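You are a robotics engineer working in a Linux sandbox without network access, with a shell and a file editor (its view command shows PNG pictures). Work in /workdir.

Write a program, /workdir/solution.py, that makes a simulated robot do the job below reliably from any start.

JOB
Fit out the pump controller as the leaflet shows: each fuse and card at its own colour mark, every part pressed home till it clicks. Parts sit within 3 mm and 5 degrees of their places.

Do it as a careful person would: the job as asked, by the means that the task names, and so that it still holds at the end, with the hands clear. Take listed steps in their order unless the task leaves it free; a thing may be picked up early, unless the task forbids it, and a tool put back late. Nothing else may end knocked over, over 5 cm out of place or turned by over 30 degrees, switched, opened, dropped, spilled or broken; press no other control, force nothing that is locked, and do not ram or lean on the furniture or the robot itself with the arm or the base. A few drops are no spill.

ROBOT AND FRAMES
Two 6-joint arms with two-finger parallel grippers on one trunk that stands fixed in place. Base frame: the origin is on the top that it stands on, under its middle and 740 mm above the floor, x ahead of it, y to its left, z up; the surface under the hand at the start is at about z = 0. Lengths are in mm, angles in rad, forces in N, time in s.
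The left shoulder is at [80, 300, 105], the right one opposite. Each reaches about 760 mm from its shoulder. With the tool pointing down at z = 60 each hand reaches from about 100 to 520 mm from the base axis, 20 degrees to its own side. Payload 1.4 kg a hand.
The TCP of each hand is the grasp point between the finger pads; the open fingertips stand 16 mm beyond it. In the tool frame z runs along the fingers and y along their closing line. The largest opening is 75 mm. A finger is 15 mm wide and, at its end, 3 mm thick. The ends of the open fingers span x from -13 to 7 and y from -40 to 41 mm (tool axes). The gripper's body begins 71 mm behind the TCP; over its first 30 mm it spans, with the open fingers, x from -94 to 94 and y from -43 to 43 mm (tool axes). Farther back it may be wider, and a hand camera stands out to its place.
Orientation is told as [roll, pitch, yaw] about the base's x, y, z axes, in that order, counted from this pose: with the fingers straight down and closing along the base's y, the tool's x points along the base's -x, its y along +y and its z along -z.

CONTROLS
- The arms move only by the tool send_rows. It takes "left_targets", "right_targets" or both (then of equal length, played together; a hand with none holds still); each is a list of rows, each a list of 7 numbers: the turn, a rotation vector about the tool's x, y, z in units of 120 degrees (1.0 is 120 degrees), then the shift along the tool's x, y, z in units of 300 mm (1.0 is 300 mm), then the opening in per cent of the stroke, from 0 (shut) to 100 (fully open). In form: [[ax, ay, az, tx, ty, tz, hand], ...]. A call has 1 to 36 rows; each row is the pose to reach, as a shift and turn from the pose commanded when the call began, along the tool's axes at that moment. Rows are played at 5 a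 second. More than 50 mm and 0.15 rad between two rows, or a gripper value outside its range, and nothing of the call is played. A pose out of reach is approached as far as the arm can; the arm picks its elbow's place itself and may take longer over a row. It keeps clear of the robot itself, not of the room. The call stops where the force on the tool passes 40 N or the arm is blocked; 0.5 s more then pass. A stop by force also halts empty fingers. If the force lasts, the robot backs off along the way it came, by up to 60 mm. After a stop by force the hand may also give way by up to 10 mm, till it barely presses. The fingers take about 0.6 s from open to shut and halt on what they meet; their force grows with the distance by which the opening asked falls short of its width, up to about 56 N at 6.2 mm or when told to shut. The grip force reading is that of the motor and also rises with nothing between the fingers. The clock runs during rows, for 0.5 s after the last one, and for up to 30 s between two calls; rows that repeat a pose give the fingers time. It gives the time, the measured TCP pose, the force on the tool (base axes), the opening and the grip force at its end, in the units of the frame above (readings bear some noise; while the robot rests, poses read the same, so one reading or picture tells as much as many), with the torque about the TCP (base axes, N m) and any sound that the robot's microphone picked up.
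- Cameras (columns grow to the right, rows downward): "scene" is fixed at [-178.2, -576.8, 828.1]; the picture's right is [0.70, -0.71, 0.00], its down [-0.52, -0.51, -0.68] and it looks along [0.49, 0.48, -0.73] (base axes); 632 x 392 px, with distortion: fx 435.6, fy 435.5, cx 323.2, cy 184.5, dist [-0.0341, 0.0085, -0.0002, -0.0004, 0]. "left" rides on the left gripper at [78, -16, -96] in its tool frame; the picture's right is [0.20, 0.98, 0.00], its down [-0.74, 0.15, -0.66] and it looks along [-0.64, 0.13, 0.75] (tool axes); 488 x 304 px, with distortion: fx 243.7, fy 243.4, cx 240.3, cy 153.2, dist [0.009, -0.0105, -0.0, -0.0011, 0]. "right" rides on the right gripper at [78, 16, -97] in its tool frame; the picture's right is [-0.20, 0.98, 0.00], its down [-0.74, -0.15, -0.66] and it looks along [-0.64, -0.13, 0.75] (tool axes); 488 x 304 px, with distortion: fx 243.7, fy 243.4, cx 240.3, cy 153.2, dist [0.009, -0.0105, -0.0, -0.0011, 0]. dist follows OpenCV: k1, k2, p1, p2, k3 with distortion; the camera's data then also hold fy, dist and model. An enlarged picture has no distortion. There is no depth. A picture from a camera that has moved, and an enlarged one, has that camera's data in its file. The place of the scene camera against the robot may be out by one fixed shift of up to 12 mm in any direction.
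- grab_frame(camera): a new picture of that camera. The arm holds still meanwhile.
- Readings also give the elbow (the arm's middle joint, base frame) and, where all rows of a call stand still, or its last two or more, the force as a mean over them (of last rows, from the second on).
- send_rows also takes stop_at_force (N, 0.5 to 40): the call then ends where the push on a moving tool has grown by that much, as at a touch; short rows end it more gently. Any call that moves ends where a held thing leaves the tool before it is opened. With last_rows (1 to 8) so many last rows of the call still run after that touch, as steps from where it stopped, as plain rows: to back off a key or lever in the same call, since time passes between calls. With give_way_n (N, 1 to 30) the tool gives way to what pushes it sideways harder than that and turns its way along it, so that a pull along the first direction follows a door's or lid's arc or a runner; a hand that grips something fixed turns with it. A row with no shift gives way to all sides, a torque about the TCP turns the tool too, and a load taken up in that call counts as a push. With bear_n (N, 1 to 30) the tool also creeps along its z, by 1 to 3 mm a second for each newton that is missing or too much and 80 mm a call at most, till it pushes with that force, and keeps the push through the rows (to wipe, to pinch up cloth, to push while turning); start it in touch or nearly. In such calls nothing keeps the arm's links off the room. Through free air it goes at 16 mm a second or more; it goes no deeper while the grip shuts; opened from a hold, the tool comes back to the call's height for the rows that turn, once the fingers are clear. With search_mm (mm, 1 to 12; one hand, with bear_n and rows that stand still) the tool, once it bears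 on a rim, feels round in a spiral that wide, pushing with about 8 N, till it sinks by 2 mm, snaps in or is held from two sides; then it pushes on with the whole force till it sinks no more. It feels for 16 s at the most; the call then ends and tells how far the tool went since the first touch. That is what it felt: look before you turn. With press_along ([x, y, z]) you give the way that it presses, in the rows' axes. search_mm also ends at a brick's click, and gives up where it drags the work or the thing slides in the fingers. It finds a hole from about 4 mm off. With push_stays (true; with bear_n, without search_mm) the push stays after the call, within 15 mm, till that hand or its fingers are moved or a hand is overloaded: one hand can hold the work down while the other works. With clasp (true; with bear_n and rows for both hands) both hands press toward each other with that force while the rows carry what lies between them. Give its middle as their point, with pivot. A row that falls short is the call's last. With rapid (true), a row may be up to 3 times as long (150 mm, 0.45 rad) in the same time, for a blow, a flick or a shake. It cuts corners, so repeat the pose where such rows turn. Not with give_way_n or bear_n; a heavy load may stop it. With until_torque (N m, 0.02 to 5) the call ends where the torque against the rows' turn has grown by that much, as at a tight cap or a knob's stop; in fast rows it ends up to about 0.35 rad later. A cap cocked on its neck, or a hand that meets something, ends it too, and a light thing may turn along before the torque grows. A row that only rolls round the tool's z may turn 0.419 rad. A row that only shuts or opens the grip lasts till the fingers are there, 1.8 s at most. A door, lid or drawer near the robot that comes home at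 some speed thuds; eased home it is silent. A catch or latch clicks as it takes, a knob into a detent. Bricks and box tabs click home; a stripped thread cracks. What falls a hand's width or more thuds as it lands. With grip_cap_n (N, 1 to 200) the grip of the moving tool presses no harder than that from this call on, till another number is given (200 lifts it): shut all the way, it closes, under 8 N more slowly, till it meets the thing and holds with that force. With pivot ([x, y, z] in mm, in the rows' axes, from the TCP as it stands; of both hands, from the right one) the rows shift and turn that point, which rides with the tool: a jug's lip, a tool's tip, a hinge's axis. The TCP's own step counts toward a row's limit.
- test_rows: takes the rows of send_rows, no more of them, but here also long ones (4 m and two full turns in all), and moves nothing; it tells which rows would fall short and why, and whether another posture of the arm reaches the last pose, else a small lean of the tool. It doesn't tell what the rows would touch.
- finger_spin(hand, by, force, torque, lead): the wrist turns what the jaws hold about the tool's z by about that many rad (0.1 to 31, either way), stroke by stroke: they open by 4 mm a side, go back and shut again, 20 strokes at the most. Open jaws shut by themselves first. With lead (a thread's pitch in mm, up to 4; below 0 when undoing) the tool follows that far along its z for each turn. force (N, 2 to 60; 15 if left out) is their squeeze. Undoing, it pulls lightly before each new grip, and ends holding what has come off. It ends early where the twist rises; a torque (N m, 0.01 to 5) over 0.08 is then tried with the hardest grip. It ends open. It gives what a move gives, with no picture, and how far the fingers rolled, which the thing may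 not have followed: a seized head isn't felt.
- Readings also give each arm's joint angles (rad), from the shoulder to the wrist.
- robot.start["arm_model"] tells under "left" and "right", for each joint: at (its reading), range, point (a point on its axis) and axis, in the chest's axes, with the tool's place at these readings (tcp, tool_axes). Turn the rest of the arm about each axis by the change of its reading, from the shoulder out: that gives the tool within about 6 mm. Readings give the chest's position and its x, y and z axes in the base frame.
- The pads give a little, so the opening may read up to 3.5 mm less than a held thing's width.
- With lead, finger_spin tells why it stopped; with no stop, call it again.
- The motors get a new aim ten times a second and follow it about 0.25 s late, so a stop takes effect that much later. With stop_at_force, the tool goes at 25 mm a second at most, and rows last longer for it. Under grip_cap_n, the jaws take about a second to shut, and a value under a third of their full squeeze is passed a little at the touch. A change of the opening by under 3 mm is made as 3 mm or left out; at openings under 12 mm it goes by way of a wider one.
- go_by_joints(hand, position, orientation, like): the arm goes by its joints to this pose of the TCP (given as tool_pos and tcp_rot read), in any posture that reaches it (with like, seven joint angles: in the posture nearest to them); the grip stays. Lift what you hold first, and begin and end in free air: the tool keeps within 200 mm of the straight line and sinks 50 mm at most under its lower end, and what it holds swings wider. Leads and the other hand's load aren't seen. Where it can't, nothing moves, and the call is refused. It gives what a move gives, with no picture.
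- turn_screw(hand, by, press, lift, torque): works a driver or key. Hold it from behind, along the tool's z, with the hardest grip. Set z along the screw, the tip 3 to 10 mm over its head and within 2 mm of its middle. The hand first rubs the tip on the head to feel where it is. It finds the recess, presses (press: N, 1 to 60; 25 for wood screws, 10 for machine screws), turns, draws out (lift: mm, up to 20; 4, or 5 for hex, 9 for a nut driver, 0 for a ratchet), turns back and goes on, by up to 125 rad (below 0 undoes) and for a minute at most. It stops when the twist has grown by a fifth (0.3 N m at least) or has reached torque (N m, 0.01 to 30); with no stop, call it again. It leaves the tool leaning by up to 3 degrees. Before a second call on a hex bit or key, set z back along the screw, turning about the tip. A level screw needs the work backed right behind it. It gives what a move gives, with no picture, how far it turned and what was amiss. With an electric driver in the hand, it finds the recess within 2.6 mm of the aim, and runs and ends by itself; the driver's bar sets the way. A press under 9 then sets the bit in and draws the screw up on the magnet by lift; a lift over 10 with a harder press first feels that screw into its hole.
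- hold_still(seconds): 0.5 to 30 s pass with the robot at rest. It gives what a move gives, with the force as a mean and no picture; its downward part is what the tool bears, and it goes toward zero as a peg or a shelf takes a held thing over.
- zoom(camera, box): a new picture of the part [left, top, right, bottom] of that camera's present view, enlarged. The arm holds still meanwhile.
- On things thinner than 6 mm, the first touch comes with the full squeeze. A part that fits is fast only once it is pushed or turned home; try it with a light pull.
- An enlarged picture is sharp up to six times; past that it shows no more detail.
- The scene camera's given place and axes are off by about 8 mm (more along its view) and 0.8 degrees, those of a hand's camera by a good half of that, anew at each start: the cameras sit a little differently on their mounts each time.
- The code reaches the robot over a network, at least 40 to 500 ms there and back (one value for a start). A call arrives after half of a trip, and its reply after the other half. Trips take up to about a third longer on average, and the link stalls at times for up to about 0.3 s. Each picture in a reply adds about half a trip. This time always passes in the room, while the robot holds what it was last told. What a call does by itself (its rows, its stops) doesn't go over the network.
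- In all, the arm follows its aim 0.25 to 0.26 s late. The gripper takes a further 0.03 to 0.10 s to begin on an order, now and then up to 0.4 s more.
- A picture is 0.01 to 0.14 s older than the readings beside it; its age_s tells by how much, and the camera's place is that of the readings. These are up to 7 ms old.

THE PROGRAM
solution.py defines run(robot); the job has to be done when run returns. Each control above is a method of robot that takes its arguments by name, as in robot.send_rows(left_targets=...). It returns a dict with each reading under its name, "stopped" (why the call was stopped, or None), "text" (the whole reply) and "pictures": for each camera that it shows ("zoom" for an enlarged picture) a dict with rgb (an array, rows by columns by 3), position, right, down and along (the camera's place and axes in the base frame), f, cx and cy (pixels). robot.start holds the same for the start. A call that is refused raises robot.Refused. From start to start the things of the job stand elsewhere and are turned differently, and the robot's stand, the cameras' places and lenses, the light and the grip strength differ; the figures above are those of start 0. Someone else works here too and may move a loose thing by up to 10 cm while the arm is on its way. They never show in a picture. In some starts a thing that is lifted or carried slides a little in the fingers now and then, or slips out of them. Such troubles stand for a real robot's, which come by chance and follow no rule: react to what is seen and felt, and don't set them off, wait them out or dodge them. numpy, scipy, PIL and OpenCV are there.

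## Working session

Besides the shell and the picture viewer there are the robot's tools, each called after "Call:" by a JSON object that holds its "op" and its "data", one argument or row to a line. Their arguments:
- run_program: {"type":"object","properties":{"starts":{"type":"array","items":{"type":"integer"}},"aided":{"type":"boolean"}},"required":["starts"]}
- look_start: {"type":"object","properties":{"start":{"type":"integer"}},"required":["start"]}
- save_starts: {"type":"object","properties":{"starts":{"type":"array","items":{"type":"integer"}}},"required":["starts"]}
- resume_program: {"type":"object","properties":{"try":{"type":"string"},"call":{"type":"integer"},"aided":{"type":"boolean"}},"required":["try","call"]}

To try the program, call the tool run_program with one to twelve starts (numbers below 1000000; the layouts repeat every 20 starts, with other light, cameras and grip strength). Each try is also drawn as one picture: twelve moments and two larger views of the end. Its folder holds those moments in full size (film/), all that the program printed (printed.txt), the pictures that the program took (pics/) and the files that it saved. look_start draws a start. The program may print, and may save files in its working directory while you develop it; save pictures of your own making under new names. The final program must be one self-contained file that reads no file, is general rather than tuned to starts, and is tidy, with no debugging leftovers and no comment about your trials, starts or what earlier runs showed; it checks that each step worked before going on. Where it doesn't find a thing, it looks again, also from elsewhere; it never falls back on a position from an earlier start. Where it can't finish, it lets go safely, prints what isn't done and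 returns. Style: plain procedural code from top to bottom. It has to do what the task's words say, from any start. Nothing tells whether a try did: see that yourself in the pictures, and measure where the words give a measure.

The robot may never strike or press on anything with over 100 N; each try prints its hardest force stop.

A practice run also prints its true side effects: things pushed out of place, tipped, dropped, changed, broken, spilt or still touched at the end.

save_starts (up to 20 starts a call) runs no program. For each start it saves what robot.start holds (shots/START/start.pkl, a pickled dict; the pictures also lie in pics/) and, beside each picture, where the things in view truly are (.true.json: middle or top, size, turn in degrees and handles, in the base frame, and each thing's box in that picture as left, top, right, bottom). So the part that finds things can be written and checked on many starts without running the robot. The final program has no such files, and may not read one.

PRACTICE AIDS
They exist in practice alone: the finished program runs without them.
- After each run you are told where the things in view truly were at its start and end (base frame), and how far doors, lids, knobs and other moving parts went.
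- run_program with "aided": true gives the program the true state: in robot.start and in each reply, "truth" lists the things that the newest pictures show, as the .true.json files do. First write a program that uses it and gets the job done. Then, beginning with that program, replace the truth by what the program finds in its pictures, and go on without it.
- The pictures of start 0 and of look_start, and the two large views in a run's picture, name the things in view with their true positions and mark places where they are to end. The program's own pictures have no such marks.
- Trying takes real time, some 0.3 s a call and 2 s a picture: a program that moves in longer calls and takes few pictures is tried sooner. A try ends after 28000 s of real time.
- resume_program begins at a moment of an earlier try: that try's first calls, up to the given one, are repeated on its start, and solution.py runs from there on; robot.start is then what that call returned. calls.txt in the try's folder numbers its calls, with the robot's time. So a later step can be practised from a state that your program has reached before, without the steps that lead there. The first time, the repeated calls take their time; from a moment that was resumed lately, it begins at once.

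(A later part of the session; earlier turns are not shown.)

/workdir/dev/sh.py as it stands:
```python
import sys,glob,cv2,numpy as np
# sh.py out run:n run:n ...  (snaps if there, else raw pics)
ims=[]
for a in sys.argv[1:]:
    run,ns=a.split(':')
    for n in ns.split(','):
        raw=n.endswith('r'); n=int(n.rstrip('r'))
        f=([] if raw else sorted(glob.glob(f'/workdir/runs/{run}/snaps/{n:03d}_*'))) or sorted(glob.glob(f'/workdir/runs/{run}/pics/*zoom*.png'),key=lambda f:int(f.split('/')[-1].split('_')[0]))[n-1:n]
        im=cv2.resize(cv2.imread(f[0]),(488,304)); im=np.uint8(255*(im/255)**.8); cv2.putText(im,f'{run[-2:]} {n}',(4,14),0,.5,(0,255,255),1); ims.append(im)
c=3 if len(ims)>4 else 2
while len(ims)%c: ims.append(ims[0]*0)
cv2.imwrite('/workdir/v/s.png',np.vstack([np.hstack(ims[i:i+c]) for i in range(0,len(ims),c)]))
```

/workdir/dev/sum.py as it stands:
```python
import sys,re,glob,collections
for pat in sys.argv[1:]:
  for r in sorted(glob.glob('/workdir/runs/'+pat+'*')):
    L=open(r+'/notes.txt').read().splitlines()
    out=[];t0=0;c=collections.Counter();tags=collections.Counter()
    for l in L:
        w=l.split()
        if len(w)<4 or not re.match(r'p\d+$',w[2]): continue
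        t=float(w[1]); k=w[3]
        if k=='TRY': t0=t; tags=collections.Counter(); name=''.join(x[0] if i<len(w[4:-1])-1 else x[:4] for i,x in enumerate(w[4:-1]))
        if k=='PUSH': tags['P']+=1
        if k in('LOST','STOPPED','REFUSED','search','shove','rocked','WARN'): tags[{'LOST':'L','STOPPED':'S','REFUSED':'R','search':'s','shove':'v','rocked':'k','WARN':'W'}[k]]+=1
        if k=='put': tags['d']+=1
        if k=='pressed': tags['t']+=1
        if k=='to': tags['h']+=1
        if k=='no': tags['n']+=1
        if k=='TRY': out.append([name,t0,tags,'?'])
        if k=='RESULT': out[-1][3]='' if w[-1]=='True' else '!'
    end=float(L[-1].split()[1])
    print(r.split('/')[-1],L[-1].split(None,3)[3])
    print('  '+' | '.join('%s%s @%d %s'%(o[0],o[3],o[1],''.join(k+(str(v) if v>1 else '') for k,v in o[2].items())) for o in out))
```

```bash
cd /workdir; cat src/g_space.py; cat src/a_geom.py; cat build.py
```

```text
# ---------------------------------------------------------------- the hand's shape

FINGER_DEPTH = np.array([-16, -14.5, -8, 0, 8, 16, 25, 34, 43, 51, 60])
FINGER_BACK = np.array([-3.9, -5.5, -11.4, -17.9, -25.1, -32.6, -41.9, -54, -68, -91.5, -94])
FINGER_THICK = np.array([1.7, 2.95, 3.83, 5.13, 6.1, 8.14, 11.7, 15.2, 19, 21, 23])
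HAND_BOXES = np.array([((-94, -43, -81), (9, 43, -59)), ((-91, -28, -140), (-16, 28, -81)), ((-16, -30, -125), (98, 30, -88))], float)
FULL_OPENING = 75.0


def finger_section(z):
    """Back edge, front edge and thickness of a finger at a height along the tool."""
    return np.interp(-z, FINGER_DEPTH, FINGER_BACK), 7 + (16 - z) / 25, np.interp(-z, FINGER_DEPTH, FINGER_THICK)


def signed(*excess):
    return np.sqrt(sum(np.maximum(e, 0) ** 2 for e in excess)) + np.minimum(functools.reduce(np.maximum, excess), 0)


def box_gap(points, low, high):
    return signed(*np.moveaxis(np.maximum(low - points, points - high), -1, 0))


def finger_gap(points, shut, wide):
    """Distance from points in the tool's frame to the room that the fingers sweep between two openings."""
    x, y, z = points[..., 0], np.abs(points[..., 1]), points[..., 2]
    back, front, thick = finger_section(z)
    return signed(np.maximum(z - 16, -60 - z), np.maximum((back - x) * 0.75, x - front), np.maximum(shut / 2 - y, y - wide / 2 - thick))


def hand_gap(points, shut, wide):
    return functools.reduce(np.minimum, [box_gap(points, *box) for box in HAND_BOXES], finger_gap(points, shut, wide))


def hand_skin():
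    """Points on the shut hand, and the way that each goes as it opens."""
    points = []
    for z, count in ((16, 4), (12, 3), (7, 3), (1, 4), (-7, 3), (-16, 4), (-28, 4), (-40, 4), (-51, 4)):
        back, front, thick = finger_section(z)
        points += [(x, side * y, z, side) for x in np.linspace(back, front, count) for y in (0, thick) for side in (-1, 1)]
    for (low, high), counts in zip(HAND_BOXES, ((4, 3, 2), (2, 2, 2), (3, 2, 2))):
        points += [point + (0,) for point in itertools.product(*map(np.linspace, low, high, counts))]
    points = np.array(points, np.float32)
    return points[:, :3], points[:, 3:] * EY.astype(np.float32)


HAND_SKIN, HAND_SPREAD = hand_skin()


def hand_points(width):
    return HAND_SKIN + HAND_SPREAD * np.asarray(width, np.float32)[..., None, None] / 2


@functools.lru_cache(None)
def hand_mask(width, margin):
    """The hand as boxes that hide what lies behind them."""
    rows = [("hidden", HAND_BOXES[0, 0] - margin, HAND_BOXES[0, 1] + margin)]
    heights = 16, 14, 11, 8, 4, 0, -4, -8, -12, -16, -21, -26, -31, -36, -42, -48, -60
    for top, bottom in zip(heights, heights[1:]):
        back, front, thick = finger_section(bottom)
        inner = width / 2 - min(margin, 0.2 + margin / 2)
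        rows += [("hidden", (back - margin, inner, bottom), (front + margin, width / 2 + thick + margin, top + margin)),
                 ("hidden", (back - margin, -width / 2 - thick - margin, bottom), (front + margin, -inner, top + margin))]
    return solid(rows)


# ---------------------------------------------------------------- room to move

LOWEST = np.array([-2.0, -3.05, 0.2, -1.28, -1.4, -2.04])
HIGHEST = np.array([2.0, 0.3, 2.75, 1.765, 1.4, 2.04])
BALL_RADII = np.array([52, 45, 40, 40, 52, 46, 40, 40, 40, 46, 46, 36, 38, 32, 26, 28, 28, 28, 28, 30, 20])
HAND_BALLS = np.array([(-44, 0, -125), (-50, 0, -95), (80, 0, -107), (25, 0, -105), (-72, 22, -65), (-72, -22, -65),
                       (-12, 22, -65), (-12, -22, -65), (-22, 0, -28), (-4, 0, 0)], float)
FOOT_BALLS = np.array([(15, y, 46) for y in (-560, -521, *range(-80, 81, 20))], float)
UPPER_BALLS = np.linspace((17, -21), (200, 12), 9)
BODY_RADII = np.array([27] * 11 + [47] + [33] * 9)
HAND_CORE = np.array([((-85, -43, -86), (2, 43, -56)), ((-60, -32, -190), (-25, 32, -81))], float)
SHELF = np.array([(10, 425, 335), (430, 1100, 520)], float)
TRAVEL_HEIGHT = 76.0


def joint_room(q):
    return np.minimum(q - LOWEST, HIGHEST - q).min(-1)


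def balls(arm, q):
    """The middles of balls that cover the arm, from its foot to its fingertips."""
    points, axes, T = linkage(q + arm["state"][6:12])
    foot, shoulder, elbow, wrist, centre = np.moveaxis(points, -2, 0)[:5]
    along = unit(wrist - elbow)
    corner = elbow + 14 * along + 58 * np.cross(along, axes[..., 2, :])
    links = [foot * 0.45, shoulder] + [shoulder + (elbow - shoulder) * share for share in (0.33, 0.66, 1)]
    links += [corner + (wrist - corner) * share for share in (0, 0.25, 0.5, 0.75, 1)] + [centre - 22 * axes[..., 4, :]]
    return apply(base_pose(arm, arm["state"]), np.concatenate([np.stack(links, -2), apply(T, HAND_BALLS)], -2))


def room_gap(arm, q):
    """How far the arm stays from the walls, the shelf, the leaflet, the camera's stand and the bench."""
    middles = balls(arm, q)
    x, y, z = np.moveaxis(middles, -1, 0)
    leaflet = signed((222 + 0.41 * z - x) * 0.925, np.abs(y) - 235, z - 300)
    gaps = functools.reduce(np.minimum, [415 - x, y + 695, leaflet, box_gap(middles, *SHELF)]) - BALL_RADII
    stand = apply(arm["stand"], np.linspace((-10, 20, 20), (-169, 18, 569), 7))
    pole = np.linalg.norm(middles[..., None, :] - stand, axis=-1).min(-1) - 50 - BALL_RADII
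    return functools.reduce(np.minimum, [gaps.min(-1), pole.min(-1), (z - BALL_RADII)[..., 4:12].min(-1) - 50])


def own_gap(arm, q, wide):
    """How far the hand, so wide open, stays from the feet and from its own shoulder and upper arm, beyond what the robot insists on."""
    points, axes, T = linkage(np.array([q, q + arm["state"][6:12]]))
    shoulder, side = points[..., 1:2, :], SIDES[arm["name"]]
    along = (points[..., 2:3, :] - shoulder) / UPPER_ARM
    upper = shoulder + along * UPPER_BALLS[:, :1] + np.cross(along, axes[..., 1:2, :]) * UPPER_BALLS[:, 1:]
    body = apply(inverse(T), np.concatenate([FOOT_BALLS * (1, side, 1) + 0 * shoulder, shoulder, upper], -2))
    camera = np.linalg.norm(body - (76, -19 * side, -113), axis=-1) - 21
    gaps = [camera, finger_gap(body, 0, np.asarray(wide)[..., None] + 10)] + [box_gap(body, *box) for box in HAND_CORE]
    read, true = (functools.reduce(np.minimum, gaps) - BODY_RADII).min(-1)
    return np.minimum(read, true + 6)


def arms_gap(arm, q, other, other_q):
    """How far two arms stay apart beyond what the robot insists on; their fingers may meet, their elbows need more room."""
    gaps = np.linalg.norm(balls(arm, q)[..., None, :] - balls(other, other_q)[..., None, :, :], axis=-1) - BALL_RADII[:, None] - BALL_RADII
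    gaps[..., 12:, 12:] += 12
    gaps[..., 4, :] -= 12
    gaps[..., 4] -= 12
    gaps[..., 19:, 12:] = gaps[..., 12:, 19:] = 1e3
    return gaps.min((-1, -2)) - 22


def load_points(arm):
    """Points on the hand and on what it holds, in the tool's frame."""
    points = hand_points(max(arm["width"], arm["opening"]))
    return points if arm["part"] is None else np.r_[points, apply(arm["in_hand"], arm["part"]["model"]["skin"])]


def path_gap(arm, other, path):
    """For each posture: the least distance to the room and to the other arm, less what is wanted there."""
    T, other_T = tool_pose(arm, path), tool_pose(other)
    alone = np.minimum(room_gap(arm, path), own_gap(arm, path, max(arm["width"], arm["opening"])))
    gaps = np.minimum(alone - 6, arms_gap(arm, path, other, other["q"]) - 8)
    for i in np.flatnonzero(np.linalg.norm(T[:, :3, 3] - other_T[:3, 3], axis=1) < 330):
        between = inverse(other_T) @ T[i]
        gaps[i] = min(gaps[i], hand_gap(apply(between, load_points(arm)), 0, other["width"]).min() - 8,
                      hand_gap(apply(inverse(between), load_points(other)), 0, arm["width"]).min() - 8)
    return gaps


def lowest_point(arm, T):
    return (T[..., 2, :3] @ load_points(arm).T).min(-1) + T[..., 2, 3]


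def spread(corners, step=0.06):
    """Postures along straight lines between the given ones."""
    legs = [np.linspace(a, b, int(np.abs(b - a).max() / step) + 2)[1:] for a, b in zip(corners, corners[1:])]
    return np.concatenate([corners[:1]] + legs)


def raised(arm, q):
    """A posture above the given one, high enough to travel; far out, the tool has to lean and draw in for that."""
    T = tool_pose(arm, q)
    if lowest_point(arm, T) >= TRAVEL_HEIGHT:
        return q
    out = unit((T[:3, 3] - arm["base"][:3, 3]) * (1, 1, 0))
    for lean, inward in itertools.product(range(0, 50, 6), (0, 25)):
        high = shift(-inward * out) @ about(apply(T, TIP), lean * DEG * np.cross(out, EZ)) @ T
        above = posture(arm, shift(0, 0, TRAVEL_HEIGHT + 3 - lowest_point(arm, high)) @ high)
        if joint_room(above) > 0:
            break
    return np.clip(above, LOWEST, HIGHEST)


def tucked(bearing, roll=0.0):
    return np.array([bearing, -2.0, 1.85, 1.38, 0, roll])


def parking_places(arm):
    places = np.array([tucked(bearing * SIDES[arm["name"]]) for bearing in (0.3, 0, -0.3, 0.7, -0.7, 1.1)])
    return places[room_gap(arm, places) > 6]


def route(arm, other, goal):
    """A free way to a posture, or None."""
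    first, last = raised(arm, arm["q"]), raised(arm, goal)
    middle, up = (first + last) / 2, np.array([0, -0.2, -0.05, 0, 0, 0])
    detours = [[], [middle + up * 0.5], [middle + up * 1.2], [tucked(middle[0], middle[5])], [last + up], [first + up],
               [tucked(first[0], first[5]), tucked(last[0], last[5])]]
    chance = np.random.default_rng(0)
    detours += [[end + chance.normal(0, scatter, 6) * (1, 0.6, 0.6, 1, 1, 1) for end in ends]
                for scatter in np.linspace(0.15, 0.6, 40) for ends in ((middle,), (first, last))]
    allowed = min(0, path_gap(arm, other, np.array([arm["q"], first, last, goal])).min() - 1)
    if path_gap(arm, other, np.array([last, goal])).min() < -6:
        return None
    for detour in detours:
        if all(joint_room(via) > 0 for via in detour):
            path = spread([first] + detour + [last])
            if lowest_point(arm, tool_pose(arm, path)).min() > TRAVEL_HEIGHT - 4 and path_gap(arm, other, path).min() > allowed:
                return spread([arm["q"], first] + detour + [last, goal], 0.02)
    return None
import functools
import itertools
import math
import re

import cv2
import numpy as np
from scipy.spatial.transform import Rotation

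EX, EY, EZ = np.eye(3)
DOWN = np.diag([-1.0, 1.0, -1.0])
DEG = np.pi / 180


# ---------------------------------------------------------------- rigid motions

def turn(vector):
    return cv2.Rodrigues(np.asarray(vector, float))[0]


def turn_vector(matrix):
    return Rotation.from_matrix(matrix[..., :3, :3]).as_rotvec()


def pose(rotation=np.eye(3), place=(0, 0, 0)):
    T = np.eye(4)
    T[:3, :3] = rotation
    T[:3, 3] = place
    return T


def shift(x, y=None, z=None):
    return pose(place=x if y is None else (x, y, z))


def inverse(T):
    out = np.zeros_like(T)
    out[..., :3, :3] = np.swapaxes(T[..., :3, :3], -1, -2)
    out[..., :3, 3] = -(out[..., :3, :3] @ T[..., :3, 3:])[..., 0]
    out[..., 3, 3] = 1
    return out


def apply(T, points):
    return points @ np.swapaxes(T[..., :3, :3], -1, -2) + (T[:3, 3] if T.ndim == 2 else T[..., None, :3, 3])


def about(point, vector):
    R = turn(vector)
    return pose(R, point - R @ point)


def unit(v):
    return v / (np.linalg.norm(v, axis=-1, keepdims=True) + 1e-12)


def gap(A, B, point=np.zeros(3)):
    """Distance (mm) at a body point and angle (degrees) between two poses."""
    return np.linalg.norm(apply(A, point) - apply(B, point)), np.linalg.norm(turn_vector(inverse(A) @ B)) / DEG


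def some(table, chosen):
    return {key: column[chosen] for key, column in table.items()}
import sys,glob,re
main=sys.argv[1] if len(sys.argv)>1 else None
files=sorted(f for f in glob.glob('/workdir/src/*.py') )
s='\n\n'.join(open(f).read() for f in files)
if main=='final':
    s=re.sub(r'(?m)^ *(note|snap)\(.*\n','',s)
else:
    s='import os\nos.environ["OPENBLAS_NUM_THREADS"]=os.environ["OMP_NUM_THREADS"]="1"\n'+s
    for m in sys.argv[1:]: s+='\n\n'+open(m).read()
    s+=open('/workdir/dev/hooks.py').read()
open('/workdir/solution.py','w').write(s); compile(s,'solution.py','exec'); print(len(s.splitlines()),'lines')
```

```bash
cd /workdir; ls runs | tail -25; cat dev/n.sh; cat dev/sub.py; cat dev/part.py; python dev/sum.py 029
```

```text
027_start105
027_start108
027_start70
027_start76
027_start77
028_start120
028_start121
028_start122
028_start123
028_start124
028_start125
028_start126
028_start127
028_start128
028_start129
029_start130
029_start131
029_start132
029_start133
029_start134
029_start135
029_start136
029_start137
029_start138
029_start139
#!/bin/bash
# n.sh run [from] [to]: compact notes
awk -v a=${2:-0} -v b=${3:-99999} '$2+0>=a && $2+0<=b && $1 ~ /^[0-9]+$/' /workdir/runs/$1/notes.txt | grep -v " fix .* True\|spotted\| land \|HEARD snap" | cut -c6- | sed 's/  */ /g; s/\[ /[/g; s/ \]/]/g' | cut -c1-${4:-150}
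LIMIT = 900
SUBSETS = {70: "processor,cooler,relay", 77: "wireless,plug,plug,plug,plug", 76: "processor,cooler,converter,blue fuse", 100: "wireless,relay,relay", 105: "wireless,relay,relay", 108: "wireless,relay,card"}

def fit_parts(job):
    start = int(os.getcwd().split("start")[-1]); _LOG["limit"] = LIMIT
    keep("lay", [p["T"] for p in job["parts"]]); keep("arms", job["arms"])
    for word in SUBSETS[start].split(","):
        group = [p for p in job["parts"] if word in p["name"] and not p["home"] and not p["tries"]]
        part = min(group, key=lambda p: 0 if p["T"] is None else -apply(p["T"], p["model"]["middle"])[2])
        while not part["home"] and part["tries"] < 5:
            try_part(job, part)
029_start130 cpu 254.63 wall 5134.99 MB 451.53
  wire @149 P | conv @245 h2P | proc @360 h2P | cool? @475 v | cool @498 P | rfuse @560 h2P | yfuse @676 hP | gfuse @763 hW10S3P2 | bfuse @914 hP | plug @1002 hP | plug @1096 hP | plug @1211 h6SLP | plug @1426 hP | rela @1523 P | rela @1591 hP | rela @1691 h2P | rela @1805 h2P | rcard @1926 h2P | ycard @2046 hP | wcard? @2133 W | wcard @2152 h2Pt
029_start131 cpu 340.50 wall 6237.35 MB 349.67
  wire @154 h2P | conv @307 s2hP3 | proc? @689  | proc @716 sh2P | cool @872 P | yfuse? @938  | gfuse! @944 s2d | rfuse @1129 hP | bfuse @1242 h3P | yfuse @1396 s2hP | gfuse @1630 hP | plug @1727 h2P | plug @1842 h3P | plug @1990 h2P | plug @2105 h2P | rela @2227 h2P | rela @2353 P | rela @2416 h2P | rela @2548 h2P | rcard @2664 hP | ycard @2755 hP | wcard @2851 h2P
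029_start132 cpu 266.51 wall 5053.17 MB 353.70
  wire @148 h2P | conv? @288  | conv @306 sP | proc @388 h2P | cool @497 hP | yfuse @579 SP | rfuse @638 hP | gfuse! @729 hS2Pd | bfuse @840 h2P | gfuse @955 h2P | plug @1078 hP | plug @1161 h2P | plug @1276 hP | plug @1366 P | rela @1436 P3 | rela @1595 h2P | rela @1718 h2P | rela? @1826  | rela @1848 h2P | rcard @1957 hP | wcard @2045 hP | ycard @2128 hP
029_start133 cpu 211.21 wall 3830.05 MB 362.27
  wire @143 P | conv @234 P | proc @296 P | cool @368 P | rfuse @420 hP | gfuse @503 h2P | yfuse @597 hP | bfuse @681 hP | plug @772 hP | plug @862 h2P | plug @973 hP | plug @1058 hP | rela @1142 hP | rela @1235 hP | rela @1319 hP | rela @1405 h2P | ycard @1527 P2 | rcard @1627 P | wcard @1684 hP
029_start134 cpu 304.35 wall 5722.06 MB 353.56
  wire @175 P | conv! @265 P6d | conv @508 P | proc @573 h2P | cool @714 P | yfuse @783 PS | rfuse @845 P | gfuse? @912 v | bfuse! @938 d | bfuse! @974 hd | gfuse! @1043 d | gfuse @1082 hP | bfuse @1161 h2P | plug @1289 h2P | plug! @1414 h7nd | plug @1681 h2P | plug @1816 h2P | plug @1954 h2P | rela @2069 P | rela @2145 h2P | rela @2273 h3P | rela @2414 h2P | ycard @2546 hP | rcard @2647 hP | wcard @2741 hP
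029_start135 cpu 239.24 wall 4306.10 MB 354.30
  wire @149 P | conv @240 P | proc @311 P | cool @367 Pt | gfuse @462 h2P | rfuse! @582 hd | yfuse @638 hP | bfuse @721 W2h2P | rfuse @855 hP | plug @941 hP | plug @1035 h2P | plug @1142 h2P | plug @1256 h2P | rela @1373 hP | rela @1461 h2P | rela @1584 h2P | rela @1714 h2P | rcard @1826 P | ycard @1893 P | wcard @1949 hP
029_start136 cpu 254.32 wall 4608.85 MB 347.98
  wire @141 h2P | conv @288 P | proc @362 P | cool @432 h2P | gfuse @553 h2P | yfuse @670 h2P | rfuse @792 h2P | bfuse @910 h2P | plug @1035 hP | plug @1118 h2P | plug @1241 h2P | plug? @1365  | plug @1384 shP | rela @1518 h2P | rela @1643 P | rela @1708 h2P | rela @1817 h2P | ycard @1935 hP | rcard @2035 hP | wcard @2125 h2P
029_start137 cpu 271.29 wall 5322.88 MB 354.92
  wire @166 h2P | conv @314 shP | proc @474 P | cool @555 P | gfuse @623 P | yfuse @697 PS | rfuse @771 hP | bfuse! @860 hP | bfuse @958 t | plug? @1027  | plug @1058 hP | plug? @1149 v | plug @1182 hP | plug @1293 sh2P | plug @1447 h2P | rela @1598 P | rela @1679 h2P | rela @1815 h2P | rela @1938 h2P | rcard @2063 hP | ycard @2171 hP | wcard! @2292 hSL | wcard @2361 shP
029_start138 cpu 249.32 wall 4911.12 MB 353.76
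  wire @150 h2P | conv @297 h2P | proc @417 P | cool @482 P | yfuse @555 P | gfuse? @615 v | rfuse @636 hP | bfuse @720 h2P | gfuse! @838 d | gfuse @868 h2P | plug @983 h2P | plug @1097 h3P | plug @1220 h3P | plug @1351 h2P | rela @1470 P | rela @1548 P | rela @1607 h2P | rela @1735 h2P | ycard @1845 hP | rcard @1930 hP | wcard @2018 hP
029_start139 cpu 265.01 wall 5727.19 MB 359.33
  wire @176 h2P | conv @335 P | proc @408 P | cool @481 P | gfuse @549 h2P | bfuse? @690 v | yfuse? @716 v | rfuse @742 hP | bfuse @840 h2P | yfuse? @978 v | yfuse @1005 hP | plug @1102 hP | plug @1207 hP | plug? @1312  | plug @1333 h2P | plug! @1468 sh5SL | plug @1689 shP | rela @1838 hP | rela @1957 h2P | rela @2095 h2P | rela @2241 h2P | rcard @2383 P | ycard @2450 hP | wcard @2553 hP
```

```bash
cd /workdir; dev/n.sh 029_start134 265 575 170 | grep -v " aimed \| stage " | head -120
```

```text
 265.6 p52 seated? wireless 0.58 2.24 [1.25 -0.32 0.03 0.2 0.02 0.32]
 265.6 p52 RESULT wireless True
 265.6 p52 TRY converter 1
 269.9 p53 study converter [164.84 295.77 15.99] [0.01 -0.03 1.] [3987.49 3245.67 2754.61] 2.61 0.61 2.61
 282.0 p54 study converter [164.44 295.15 17.91] [-0. 0. 1.] [3181.85 2461.14 2028.24] 2.11 0.58 1.63
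 282.0 p54 plan converter 3.38 ('right', 'x', 0.94, 2.6)
 294.6 p55 before pick 0.48 1.11 [0.22 -0.25 0.09 -0.26 -0.49 -0.21]
 294.6 p55 pick right 5 9.58 [0.44 0.23 -0.87] [162.78 294.08 34.85]
 301.1 p55 crept [1.21 -1.01 1.04]
 302.5 p55 shut 23.80 24.80
 304.5 p56 in hand 0.55 0.10 288 [0.01 -0.2 0.24 -0.9 -0.05 0.78] 0.00
 304.5 p56 plan converter 2.34 ('right', 'x', 0.95, 2.3)
 310.7 p58 in hand 0.51 0.28 295 [-0.37 -3.23 0.3 -1.25 -0.3 0.27] 0.00
 339.1 p61 PUSH converter 0 False 7.59 [-0.67 -0.8 0.55 0.96 -2.22 7.59] (0, 0)
 340.4 p62 in hand 0.54 -0.03 298 [-0.21 -0.42 -0.11 -0.36 -0.35 0.36] 0.00
 363.7 p64 PUSH converter 1 False 7.40 [-0.3 0.25 0.16 -0.39 -1.1 7.4] (0, 0)
 365.0 p65 in hand 0.56 0.04 302 [-0.09 -1. 0.03 0.13 -0.31 -0.64] 0.00
 395.9 p71 PUSH converter 2 False 8.42 [-0.55 -1.21 0.92 1.36 -0.62 8.42] (1.1, 0)
 398.6 p72 in hand 0.54 0.06 298 [-0.09 1.18 -0.26 -0.09 -0.39 0.69] 0.00
 429.1 p77 PUSH converter 3 False 7.31 [-0.44 -0.63 0.17 -1.57 -0. 7.31] (-1.1, 0)
 430.4 p78 in hand 0.52 0.17 296 [-0.07 0.74 -0.23 -0.11 -0.37 0.5] 0.00
 454.1 p81 PUSH converter 4 False 7.19 [-0.54 -0.51 0.28 0.6 -1.59 7.19] (0, 1.1)
 456.9 p82 in hand 0.47 0.22 299 [-0.05 2.08 -0.03 0.13 -0.4 0.62] 0.00
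 496.0 p89 PUSH converter 5 False 6.11 [-0.56 -0.39 0.54 0.37 0.5 6.11] (0, -1.1)
 508.6 p90 put down converter [134.97 -36.14 17.69] 3
 508.6 p90 RESULT converter False
 508.6 p90 TRY converter 2
 511.9 p91 study converter [131.94 -35.25 16.] [-0.01 -0.03 1.] [4113.76 3557.61 3311.11] 2.52 0.70 2.52
 515.9 p92 study converter [131.4 -35.72 16.79] [-0.06 0. 1.] [3230.32 2641.59 2553.44] 2.05 0.60 1.57
 515.9 p92 plan converter 0.66 ('right', 'y', 0.95, 0.4)
 524.9 p93 before pick 0.56 2.22 [-0.28 -2.28 0.1 0.68 -0.38 -0.48]
 524.9 p93 pick right 5 9.56 [0. -0.02 -1.] [131.48 -37.21 33.56]
 531.5 p93 crept [0.05 -0.71 -0.78]
 532.9 p93 shut 30.80 31.80
 534.9 p94 in hand 0.40 2.09 264 [-0.01 1.51 0.15 0.03 -0.1 0.68] 0.00
 534.9 p94 plan converter 0.50 ('right', 'y', 0.95, 0.5)
 539.9 p96 in hand 0.54 1.62 265 [-0.01 -2.41 0.06 -0.41 -0.1 0.44] 0.00
 548.4 p97 watcher [0.62 -0.36 -0.69] 0.68
 548.4 p98 watched True 0.57 0.82 207 [0.1 -0.1 0.02 0.29 -0.26 -0.04]
 570.3 p99 PUSH converter 0 True -0.18 [0.17 -0.33 0.09 0.82 -0.13 -0.18] (0, 0)
 573.6 p100 seated? converter 0.67 1.91 [-0.08 -0.24 -0.03 -0.03 0.13 0.83]
 573.6 p100 RESULT converter True
 573.6 p100 TRY processor 1
```

```bash
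cd /workdir; dev/n.sh 029_start134 1414 1690 170 | grep -v " aimed \| stage " | head -120
```

```text
1414.4 p223 seated? plug 0.60 0.98 [0.19 0.28 -0.01 -0.11 -0.08 0.46]
1414.4 p223 RESULT plug True
1414.4 p223 TRY plug 1
1417.6 p224 study plug [-135.31 -244.8 8.44] [0.76 0. 0.65] [1751.92 1617.69 1429.64] 2.83 0.38 2.83
1421.6 p225 study plug [-135.39 -244.85 7.65] [0.77 0. 0.64] [1872.32 1782.01 1687.51] 2.90 0.44 2.96
1428.8 p226 study plug [-135.41 -244.36 7.75] [0.79 0.03 0.61] [1599.96 1431.69 1295.26] 2.67 0.44 2.33
1428.8 p226 plan plug 3.78 ('right', 'y', 0.9, 0.4) ('left', 'x', 0.87, 0.3) ('right', 'y', 0.92, 0.4)
1437.7 p227 before pick 0.32 2.93 [-2.58 1.41 -0.05 0.54 0.65 -0.83]
1437.7 p227 pick right 5 8.04 [0.12 0.1 -0.99] [-132.42 -242.32 26.49]
1444.5 p227 crept [-0.08 0.66 -0.04]
1445.9 p227 shut 19.10 20.30
1447.8 p228 in hand 0.69 2.94 80 [-0.11 -0.3 -0.04 -0.74 -0.04 0.24] 0.00
1447.8 p228 plan plug 3.68 ('right', 'y', 0.91, 0.0) ('left', 'x', 0.89, 0.3) ('right', 'y', 0.91, 0.4)
1453.7 p229 in hand 0.63 2.92 82 [-0.08 -0.22 -0.01 -0.08 -0.05 0.04] 0.00
1459.9 p230 to take 0.64 2.80 59 [-0.11 -0.32 -0.38 -2.34 0.33 -0.53]
1466.2 p230 crept [-0.61 -0.24 -1.13]
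1466.2 p230 giver pushed 0.01 0.16
1467.6 p230 shut 5.10 6.35
1476.9 p231 in hand 0.64 2.90 152 [0.38 -0.04 -0.21 -0.11 0.14 -0.37] 0.00
1476.9 p231 plan plug 1.46 ('left', 'x', 0.89, 0.0) ('right', 'y', 0.91, 0.4)
1480.2 p232 in hand 0.61 2.90 154 [0.44 -0.17 -0.2 0.07 0.14 -0.11] 0.00
1485.6 p233 to take 0.44 0.14 251 [-0.32 1. 0.46 1.35 -1.14 -2.13]
1492.3 p233 crept [0.75 -0.4 -0.48]
1492.3 p233 giver pushed 0.14 0.00
1493.8 p233 shut 19.10 20.30
1501.0 p234 in hand 0.40 -0.87 117 [-0.05 -30.37 -0.17 -2.04 0. 5.14] 0.00
1504.9 p235 in hand 0.40 2.78 116 [0.06 -1.65 -0.19 -0.25 -0.04 0.11] 0.00
1504.9 p235 plan plug 2.75 ('right', 'y', 0.42, 0.0) ('left', 'x', 0.89, 0.3) ('right', 'y', 0.91, 0.4)
1509.6 p236 in hand 0.42 2.84 119 [0.01 -0.14 -0.2 -0.04 -0.08 -0.05] 0.00
1514.7 p237 to take 0.27 0.96 89 [-0.08 -0.42 -0.24 2.58 -1.87 0.13]
1521.2 p237 crept [-0.12 0.31 0.1]
1521.2 p237 giver pushed 0.22 0.00
1522.6 p237 shut 0.00 6.35
1529.1 p238 in hand 0.42 2.83 118 [-0.01 -0.18 -0.16 -0.11 -0.04 0.13] 0.00
1529.1 p238 plan plug 2.75 ('right', 'y', 0.42, 0.0) ('left', 'x', 0.89, 0.3) ('right', 'y', 0.91, 0.4)
1536.3 p239 in hand 0.37 2.82 118 [0.06 -1.51 -0.04 -0.15 0.03 -0.24] 0.00
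1536.3 p239 no way to take
1536.3 p240 in hand 0.33 2.79 117 [0. -9.3 -0.12 -1.23 -0.07 -0.35] 0.00
1536.3 p240 plan plug 3.48 ('right', 'y', 0.47, 0.0) ('left', 'x', 0.76, 0.6) ('right', 'x', 0.92, 0.5)
1542.0 p241 in hand 0.33 0.00 80 [-0.06 0.02 -0.17 -0.41 -0.12 -0.59] 0.00
1542.0 p242 in hand 0.32 0.00 80 [-0.05 -0.19 -0.15 0.16 -0.11 -0.32] 0.00
1549.5 p243 in hand 0.41 1.93 153 [-0.1 -36.45 -0.13 1.01 0.01 -1.74] 0.00
1549.5 p243 plan plug 6.10 ('right', 'y', 0.28, 0.0) ('left', 'x', 0.4, 1.5) ('right', 'x', 0.94, 0.7)
1555.4 p244 in hand 0.46 -1.21 139 [-0.03 1.58 0. -0.35 -0.03 -0.01] 0.00
1555.4 p245 in hand 0.46 -1.18 137 [-0.06 -0.03 -0.04 -0.3 -0.1 0.43] 0.00
1555.4 p245 plan plug 4.65 ('right', 'y', 0.29, 0.0) ('left', 'x', 0.41, 1.5) ('right', 'x', 0.94, 0.4)
1561.2 p246 in hand 0.44 0.48 155 [-0.09 -0.01 -0.15 -0.09 -0.07 0.18] 0.00
1566.5 p247 to take 0.19 0.42 73 [0.07 0.03 -0.13 0.63 -0.25 0.08]
1572.5 p248 in hand 0.43 0.54 154 [-0.1 0.03 -0.15 -0. -0.08 0.03] 0.00
1572.5 p248 plan plug 4.53 ('right', 'y', 0.23, 0.0) ('left', 'x', 0.47, 1.3) ('right', 'y', 0.94, 0.3)
1578.5 p249 in hand 0.51 -0.51 115 [-0.07 -0.04 -0.13 0.05 -0.1 -0.07] 0.00
1587.1 p250 to take 0.18 1.18 117 [-0.09 0.05 -0.23 2.55 0.89 -1.41]
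1596.6 p251 in hand 0.52 -0.47 115 [-0.07 0.02 -0.1 0.01 -0.09 0.] 0.00
1596.6 p251 plan plug 4.62 ('right', 'y', 0.26, 0.0) ('left', 'x', 0.78, 0.5) ('right', 'x', 0.92, 0.8)
1601.1 p252 in hand 0.43 -0.83 154 [-0.02 -0.09 -0.11 -0.06 -0.01 0.06] 0.00
1609.5 p253 to take 0.44 1.98 169 [7.41 4.21 -5. 4.04 5.76 -0.17]
1616.9 p253 crept [0.39 -0.44 0.75]
1616.9 p253 giver pushed 0.24 0.00
1618.2 p253 shut 0.00 6.35
1627.6 p254 in hand 0.44 -0.87 151 [0.15 -1.63 0.06 0.91 0.19 -0.82] 0.00
1627.6 p254 plan plug 6.15 ('right', 'y', 0.32, 0.0) ('left', 'x', 0.65, 0.9) ('right', 'x', 0.94, 0.4)
1631.4 p255 in hand 0.41 -0.41 160 [0.09 -0.06 0.08 0.01 0.16 0.01] 0.00
1631.4 p256 in hand 0.40 -0.39 154 [0.07 -0.01 0.11 0.03 0.18 -0.02] 0.00
1637.8 p257 in hand 0.42 1.91 143 [-0.03 -0.01 -0.07 -0.14 0.07 0.22] 0.00
1637.8 p257 plan plug 5.13 ('right', 'y', 0.28, 0.0) ('left', 'y', 0.55, 1.1) ('right', 'x', 0.94, 0.4)
1643.2 p258 in hand 0.39 -0.89 156 [0.01 1.96 -0.04 -0.34 0.06 0.03] 0.00
1643.2 p259 in hand 0.40 -0.86 153 [-0.07 -0.04 -0.08 -0.34 -0.03 0.47] 0.00
1649.4 p260 in hand 0.42 1.95 144 [-0.07 -2.16 -0.09 0.34 0.01 -0.05] 0.00
1649.4 p260 plan plug 5.46 ('right', 'y', 0.22, 0.0) ('left', 'y', 0.71, 0.7) ('right', 'x', 0.92, 0.5)
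1655.2 p261 in hand 0.48 0.00 93 [-0.04 1.99 -0.06 -0.39 -0.04 0.08] 0.00
1662.3 p262 to take 0.38 0.00 167 [-8.9 0.77 -2.59 0.32 1.71 -0.23]
1681.6 p263 put down plug [135.86 -34.86 16.42] 0
1681.6 p263 RESULT plug False
1681.6 p263 TRY plug 1
1685.2 p264 study plug [-135.8 -392.42 7.92] [1. 0.02 0.01] [1892.05 1663.44 1594.26] 2.85 0.49 2.85
1688.9 p265 study plug [-135.9 -392.5 7.09] [1. 0. 0.] [2130.41 1762.35 1728.58] 2.92 0.53 2.96
1688.9 p265 plan plug 5.25 ('right', 'y', 0.57, 1.9) ('left', 'x', 0.89, 0.3) ('right', 'y', 0.91, 0.4)
```

```bash
cd /workdir; grep -c "HEARD.*pop" runs/02[4789]_*/notes.txt | grep -v ":0"; grep -n -B14 -A6 "HEARD.*pop" runs/029_start135/notes.txt | cut -c1-200 | sed 's/  */ /g' | head -70
```

```text
runs/029_start135/notes.txt:2
217- 233 403.9 p88 land 0 [ 0.53 -0.18 -0.39] 0.58
218- 235 409.5 p88 aimed [0.8, -0.9, 1.4] [-0.11 0. 0. -0.08 0.1 -2.7 ]
219- 235 409.5 p88 stage 0 2.52
220- 236 411.1 p88 aimed [-1.0, 0.5, 5.3] [-0.23 0.34 0.01 -0.46 -0.34 -3.67]
221- 236 411.1 p88 stage 4 1.95
222- 237 412.8 p88 aimed [0.3, -1.1, 11.3] [-0.34 0.34 -0.11 -1.25 -0.65 -4.38]
223- 237 412.8 p88 stage 9 1.75
224- 238 414.4 p88 aimed [0.4, -1.1, 15.8] [-0.35 0.4 -0.22 -1.35 -0.74 -5.48]
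225- 238 414.4 p88 stage 14 1.15
226- 239 416.0 p88 HEARD snap
227- 239 416.0 p88 aimed [-0.1, 1.4, 19.0] [-0.34 0.51 -0.1 -1.56 -0.94 -6.56]
228- 239 416.0 p88 stage 19 0.57
229- 240 417.6 p88 aimed [-0.2, 0.0, 22.3] [-0.34 0.51 -0.1 -1.66 -0.93 -6.86]
230- 241 419.3 p88 aimed [2.1, -1.9, 5.2] [-0.23 0.23 -0.11 -0.91 -0.61 -4.99]
231: 242 420.9 p88 HEARD pop
232- 242 420.9 p88 aimed [0.2, -0.8, 1.5] [-0.23 0.23 -0.11 -0.53 -0.13 -3.58]
233- 243 422.5 p88 aimed [0.3, -1.5, 1.9] [ 0. -0. 0. 0. -0.1 -0.2]
234- 243 422.5 p88 stage 0 1.44
235- 244 424.2 p88 aimed [1.9, -2.3, 7.9] [-0.11 0.11 -0.11 -0.52 -0.62 -0.6 ]
236- 244 424.2 p88 stage 4 1.44
237- 245 425.8 p88 aimed [2.2, -1.3, 11.9] [-0.22 0.11 -0.11 -1.4 -1.03 -1.41]
238- 245 425.8 p88 stage 9 1.13
239- 246 427.4 p88 aimed [1.3, -1.0, 16.9] [-0.22 0.17 -0.11 -1.31 -0.93 -1.9 ]
240- 246 427.4 p88 stage 14 1.14
241- 247 429.1 p88 HEARD snap
242- 247 429.1 p88 aimed [-0.3, 1.0, 19.8] [-0.29 0.4 -0.11 -1.27 -0.95 -3.17]
243- 247 429.1 p88 stage 19 0.37
244- 248 430.7 p88 aimed [-0.2, 0.2, 21.8] [-0.28 0.4 -0.11 -1.56 -1.14 -3.58]
245: 249 432.3 p88 HEARD pop
246- 249 432.3 p88 aimed [0.3, 0.5, 4.4] [-0.11 0. -0.23 -0.58 -0.8 -0.52]
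247- 250 433.9 p88 aimed [1.0, -1.5, 0.8] [-0.23 -0.11 -0.23 -0.36 -0.63 -0.13]
248- 250 433.9 p88 PUSH cooler 0 False 1.50 [-0.34 -0.07 -0.3 -0.39 -0.72 1.5 ] (0, 0)
249- 251 433.9 p89 in hand 0.64 2.37 504 [-0.22 0.09 0.14 -0.57 -0.04 0.64] -0.30
250- 254 437.9 p90 fix left True 0.67 358 3.80 [0.03 0.07 0.05] [-0.3 0.55 -0.02]
251- 254 437.9 p90 seated? cooler 0.68 2.48 [ 0.23 0.08 0.11 -0.2 -0.22 2.1 ]
```

```bash
cd /workdir; dev/n.sh 029_start137 860 1030 170 | head -70; echo; dev/n.sh 029_start130 1211 1430 170 | grep -v " aimed \| stage " | head -70
```

```text
 860.2 p143 seated? red fuse 0.56 2.37 [0.42 0.04 -0.16 -0.07 -0.01 0.08]
 860.2 p143 RESULT red fuse True
 860.2 p143 TRY blue fuse 1
 863.7 p144 study blue fuse [-37.08 -423.34 3.77] [-1. -0.02 0.02] [1034.41 794. 713.71] 1.46 0.69 1.46
 869.5 p145 study blue fuse [-37.05 -423.38 3.38] [1. -0.01 0.01] [933.97 599.98 536.21] 1.76 0.63 2.06
 869.5 p145 plan blue fuse 8.08 ('right', 'y', 0.32, 1.8) ('left', 'x', 0.91, 4.1)
 879.3 p146 fix right False 0.00 0 9.13 [0. 0. 0.] [-0. -0. -0.]
 879.3 p147 before pick 0.58 1.87 [0.03 -0.94 -0.05 0.12 0.55 -0.08]
 879.3 p147 pick right 5 0.79 [-0. -0.01 -1.] [-35.33 -429.26 16.33]
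 886.0 p147 crept [0.78 -0.91 -0.73]
 887.3 p147 shut 17.90 18.20
 889.3 p148 in hand 0.57 1.53 149 [-0.06 -2.48 0.23 -0.02 -0.14 0.64] 0.00
 889.3 p148 plan blue fuse 6.12 ('right', 'y', 0.33, 0.0) ('left', 'x', 0.91, 4.1)
 894.9 p149 in hand 0.64 1.86 151 [-0.07 4.73 0.28 0.07 -0.1 -0.09] 0.00
 902.7 p150 to take 0.65 1.18 51 [0.62 -0.12 -0.07 4.24 -0.98 0.76]
 910.2 p150 crept [0.65 0.66 0.36]
 910.2 p150 giver pushed 0.14 0.00
 911.6 p150 shut 4.20 5.05
 918.2 p151 in hand 0.67 2.17 34 [-0.11 1.13 -0. -0.26 0.01 -0.26] -0.10
 918.2 p151 plan blue fuse 4.15 ('left', 'x', 0.92, 4.1)
 922.7 p152 fix left False 0.35 599 3.80 [-0.08 -0.11 0.01] [1.67 1.17 2.14]
 922.7 p154 in hand 0.49 1.52 37 [-0.04 0.09 -0.03 0.03 -0.02 0.] -0.10
 930.3 p155 watcher [0.75 0.43 -0.5] -0.31
 930.3 p156 watched True 0.57 0.12 75 [-1.03 0.02 -0.03 0.05 -1.13 -0.8]
 944.3 p158 aimed [1.3, -2.1, 3.3] [-0.49 -0.3 0.04 -0.16 0.31 -0.41]
 944.3 p158 stage 0 6.75
 946.1 p158 aimed [-5.4, 7.8, 3.2] [-0.37 -0.39 -0.05 -0.38 0.77 -2.67]
 946.1 p158 stage 4 5.32
 947.9 p158 aimed [0.7, -0.5, 10.6] [0.04 -0.53 -0.13 -0.38 1.33 -5.05]
 947.9 p158 stage 9 3.95
 949.6 p158 aimed [-0.1, -0.3, 13.9] [0.65 -0.33 -0.2 -0.84 1.79 -11.07]
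 949.6 p158 stage 14 -1.07
 951.4 p158 aimed [-2.1, 2.4, 15.2] [0.93 -0.2 -0.24 -0.69 3.08 -11.97]
 953.1 p158 aimed [-1.4, 1.0, 3.8] [0.16 -0.62 -0.22 0.19 1.29 -8.11]
 954.9 p158 aimed [2.1, -1.1, 2.1] [-0.28 -0.91 -0.18 0.5 1.01 -7.23]
 954.9 p158 PUSH blue fuse 0 True -0.06 [-0.32 -0.73 0.02 0.63 1.36 -0.06] (0, 0)
 958.2 p159 fix left False 0.14 492 5.99 [-0.06 0. 0.03] [0.02 -0.69 0.74]
 958.2 p160 seated? blue fuse 0.52 1.04 [-2.46 -0.89 -0.18 4.2 -6.64 8.47]
 958.2 p160 RESULT blue fuse False
 958.2 p160 TRY blue fuse 2
 966.5 p161 study blue fuse [1.16 -86.16 38.5] [0.03 0.02 1.] [477.41 351.08 331.19] 1.70 0.64 1.70
 975.0 p162 study blue fuse [2.62 -84.95 39.16] [-0.1 0.06 -0.99] [338.91 337.44 285.67] 1.34 0.37 0.95
 985.3 p163 study blue fuse [1.89 -86.59 36.85] [0.08 -0.03 1.] [295.47 287.58 215.88] 1.23 0.42 0.91
 990.7 p164 study blue fuse [2.15 -85.77 32.45] [-0.02 0.01 1.] [458.96 302.23 198.53] 1.54 0.64 1.03
1009.0 p165 aimed [0.7, 0.7, 3.9] [0.06 -0.1 0. -0.08 -0.09 -0.93]
1009.0 p165 stage 0 1.46
1010.8 p165 aimed [-1.3, 0.5, 6.5] [0.02 -0.25 0.12 -0.35 -0.41 -1.96]
1010.8 p165 stage 4 0.83
1012.6 p165 aimed [-0.3, 0.8, 11.8] [-0.03 -0.15 0.18 -0.69 -1. -2.52]
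1012.6 p165 stage 9 0.78
1014.4 p165 aimed [-0.9, -0.1, 15.1] [-0.17 0.22 0.23 -1.46 -1.05 -3.3]
1014.4 p165 stage 14 0.49
1016.1 p165 aimed [0.2, 0.0, 18.9] [-0.46 0.71 0.29 -2.54 -0.76 -4.15]
1016.1 p165 stage 19 0.13
1017.9 p165 aimed [-0.8, 0.9, 24.0] [-0.55 0.91 0.29 -4.41 -2.82 -6.86]
1017.9 p165 stage 25 -2.00
1019.7 p165 aimed [0.5, 1.1, 27.8] [-0.78 1.42 0.17 -5.4 -3.28 -9.8]
1019.7 p165 stage 31 -4.36
1021.4 p165 aimed [1.0, 1.0, 28.4] [-0.78 1.42 0.17 -5.5 -3.19 -9.8]
1023.8 p165 aimed [0.9, -0.1, 5.8] [0.21 -0.01 0.1 -0.69 0.16 -1.61]
1025.5 p165 aimed [-0.3, 0.0, 1.0] [0.32 0.17 0.21 -0.44 0.4 -1.06]
1027.7 p166 seated? blue fuse 0.58 2.10 [-0.65 -0.12 -0.04 0.06 0.07 -0.1]
1027.7 p166 pressed top None [-0.42 0.22 1.32]
1027.7 p166 RESULT blue fuse True
1027.7 p166 TRY plug 1

1211.9 p212 seated? plug 0.55 1.18 [-0.42 -0.02 -0.11 -0.01 0.07 -0.19]
1211.9 p212 RESULT plug True
1211.9 p212 TRY plug 1
1214.8 p213 study plug [-130.59 -426.8 8.54] [1. 0.01 -0.09] [1897.16 1676.96 1648.17] 2.74 0.45 2.74
1220.8 p214 study plug [-129.43 -426.65 5.76] [1. -0.02 -0.01] [2086.61 1743.09 1667.58] 2.84 0.50 2.95
1220.8 p214 plan plug 3.57 ('right', 'y', 0.9, 0.5) ('left', 'x', 0.99, 0.0) ('right', 'y', 0.9, 0.5)
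1232.5 p215 before pick 0.43 2.88 [0.31 -0.19 -0.26 0.28 0.28 0.29]
1232.5 p215 pick right 5 0.90 [-0.26 0.08 -0.96] [-115.81 -430.25 16.93]
1239.6 p215 crept [-0.14 -0.53 -1.8]
1240.9 p215 shut 19.10 20.30
1242.8 p216 in hand 0.52 2.80 150 [0.72 -1.18 -1.33 1.62 -0.18 -0.87] 0.00
1242.8 p216 plan plug 2.98 ('right', 'y', 0.75, 0.0) ('left', 'x', 0.99, 0.0) ('right', 'y', 0.9, 0.5)
1250.8 p217 in hand 0.59 2.82 152 [0.38 0.11 -1.32 0.23 -0.45 -0.43] 0.00
1256.1 p218 to take 0.59 2.73 72 [-0.09 -0.28 0.32 -4.64 -0.25 -1.03]
1261.9 p218 crept [-0.73 0.06 -0.49]
1261.9 p218 giver pushed 0.22 0.00
1263.2 p218 shut 12.90 13.90
1273.1 p219 in hand 0.51 2.89 69 [0.03 -0.61 -0.04 0.13 -0. 0.56] -0.20
1273.1 p219 plan plug 1.77 ('left', 'x', 0.82, 0.0) ('right', 'y', 0.91, 0.4)
1276.8 p220 in hand 0.61 2.89 72 [0.01 0.04 0.01 -0.08 0.03 0.18] -0.20
1282.2 p221 to take 0.53 0.74 242 [-0.04 -0.01 0.46 1.34 0.89 -0.98]
1288.5 p221 crept [-0.39 0.51 -0.33]
1288.5 p221 giver pushed 0.00 0.00
1289.8 p221 shut 19.30 20.30
1297.0 p222 in hand 0.39 -0.25 120 [-0.03 -30.54 0.05 -1.93 0.04 4.72] 0.00
1301.6 p223 in hand 0.36 2.88 120 [-0.07 -2.36 0.05 -0.69 -0. 0.66] 0.00
1301.6 p223 plan plug 2.74 ('right', 'y', 0.42, 0.0) ('left', 'x', 0.89, 0.3) ('right', 'y', 0.91, 0.4)
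1306.4 p224 in hand 0.30 2.89 125 [0. 0.84 -0.12 0.08 -0.04 0.17] 0.00
1311.9 p225 to take 0.21 0.45 91 [-0.6 -3.24 -3.83 -1.58 -1.05 1.37]
1318.0 p226 in hand 0.30 2.88 123 [0.03 -0.46 -0.11 0.35 -0.04 -0.76] 0.00
1318.0 p226 plan plug 3.25 ('right', 'y', 0.51, 0.0) ('left', 'x', 0.7, 0.7) ('right', 'x', 0.94, 0.3)
1325.2 p227 in hand 0.33 1.10 128 [0.09 -0.71 0.15 -0.27 0.1 0.12] 0.00
1331.4 p228 to take 0.16 0.59 78 [-0.08 -0.48 -0.17 -3.14 -0.26 1.28]
1338.3 p229 in hand 0.34 1.08 125 [0.06 -1.02 0.14 0.28 0.06 -0.78] 0.00
1338.3 p229 plan plug 3.68 ('right', 'y', 0.57, 0.0) ('left', 'x', 0.69, 0.8) ('right', 'x', 0.93, 0.4)
1341.5 p230 in hand 0.39 0.78 111 [-0.03 -0.01 0.13 -0.16 0.05 0.26] 0.00
1347.9 p231 to take 0.38 1.89 130 [-0.79 -0.52 -1.56 -3.81 -0.93 0.36]
1353.7 p231 crept [-0.68 -0.14 0.9]
1353.7 p231 giver pushed 0.22 0.00
1355.0 p231 shut 5.50 6.35
1364.0 p232 in hand 0.62 2.58 5 [-0. 0.61 0.01 -0.48 0. -0.33] -0.70
1364.0 p232 plan plug 1.72 ('left', 'x', 0.85, 0.0) ('right', 'x', 0.92, 0.4)
1367.5 p233 in hand 0.65 -2.60 5 [-0.01 -0.13 0.01 -0.01 0. 0.01] -0.70
1373.2 p234 to take 0.43 2.57 172 [0.52 0.61 -0.24 -2.84 -4.06 -1.57]
1379.0 p234 crept [-0.32 -0.39 -0.71]
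1379.0 p234 giver pushed 0.10 0.00
1380.3 p234 STOPPED stopped in row 1 (left hand): the held thing left the tool; the commanded pose is now the measured one
1380.3 p234 LOST plug [-155.54 -25.39 125.77]
1380.3 p234 shut 13.10 13.90
1387.8 p235 in hand 0.49 2.89 145 [-0.11 -0.98 0.15 0.47 -0.04 -0.38] 0.00
1387.8 p235 plan plug 0.55 ('right', 'x', 0.92, 0.6)
1394.4 p237 in hand 0.39 1.04 145 [-0.02 -0.3 0.27 1.05 0.13 -1.92] 0.00
1403.1 p238 watcher [0.75 -0.43 -0.5] -0.25
1403.1 p239 watched True 0.65 0.64 59 [-0.42 0.07 0.04 0.04 0.58 -1.36]
1423.0 p240 PUSH plug 0 True 0.10 [-0.14 -0.06 0.38 -0.48 0.32 0.1] (0, 0)
1426.6 p241 seated? plug 0.50 1.22 [0.52 0.1 0.21 0.02 -0.06 -0.01]
1426.6 p241 RESULT plug True
1426.6 p241 TRY plug 1
1430.0 p242 study plug [-147.2 -362.24 7.7] [1. 0.05 -0.] [1743.3 1554.69 1508.26] 2.88 0.27 2.88
```

```bash
cd /workdir; python dev/sh.py 029_start130:222,222r,223,223r; cp v/s.png v/s1.png; python dev/sh.py 029_start134:234,234r,235,235r; grep -h "in hand" runs/02[89]_*/notes.txt | sed 's/[][]/ /g' | awk '{ if ($10>12 || $10<-12) print }' | sed 's/  */ /g' | head -40
```

```text
 497 913.2 p167 in hand 0.66 -2.02 40 0. -24.77 -0.01 2.79 -0. -3.78 0.00
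 201 459.6 p70 in hand 0.53 0.37 279 0.54 -15.09 -0.28 -2.12 0.17 3.46 0.00
 516 893.6 p163 in hand 0.71 0.79 53 -0.83 -15.63 0.44 -2.57 0.21 -2.35 0.00
 732 1297.0 p222 in hand 0.39 -0.25 120 -0.03 -30.54 0.05 -1.93 0.04 4.72 0.00
 484 831.5 p155 in hand 0.47 0.36 55 -0.27 15.59 0.04 1.75 0.02 -0.13 0.00
 799 1501.0 p234 in hand 0.40 -0.87 117 -0.05 -30.37 -0.17 -2.04 0. 5.14 0.00
 823 1549.5 p243 in hand 0.41 1.93 153 -0.1 -36.45 -0.13 1.01 0.01 -1.74 0.00
 990 1909.0 p291 in hand 0.35 0.98 217 0.06 -13.26 0.1 -0.34 0.02 -0.01 0.00
 444 783.5 p140 in hand 0.49 0.84 53 0.66 -15.29 -0.89 -0.27 0.37 -2.81 -0.30
 783 1594.3 p239 in hand 0.41 0.59 124 -0.05 -32.72 -0.11 -1.85 0.01 4.37 0.00
```

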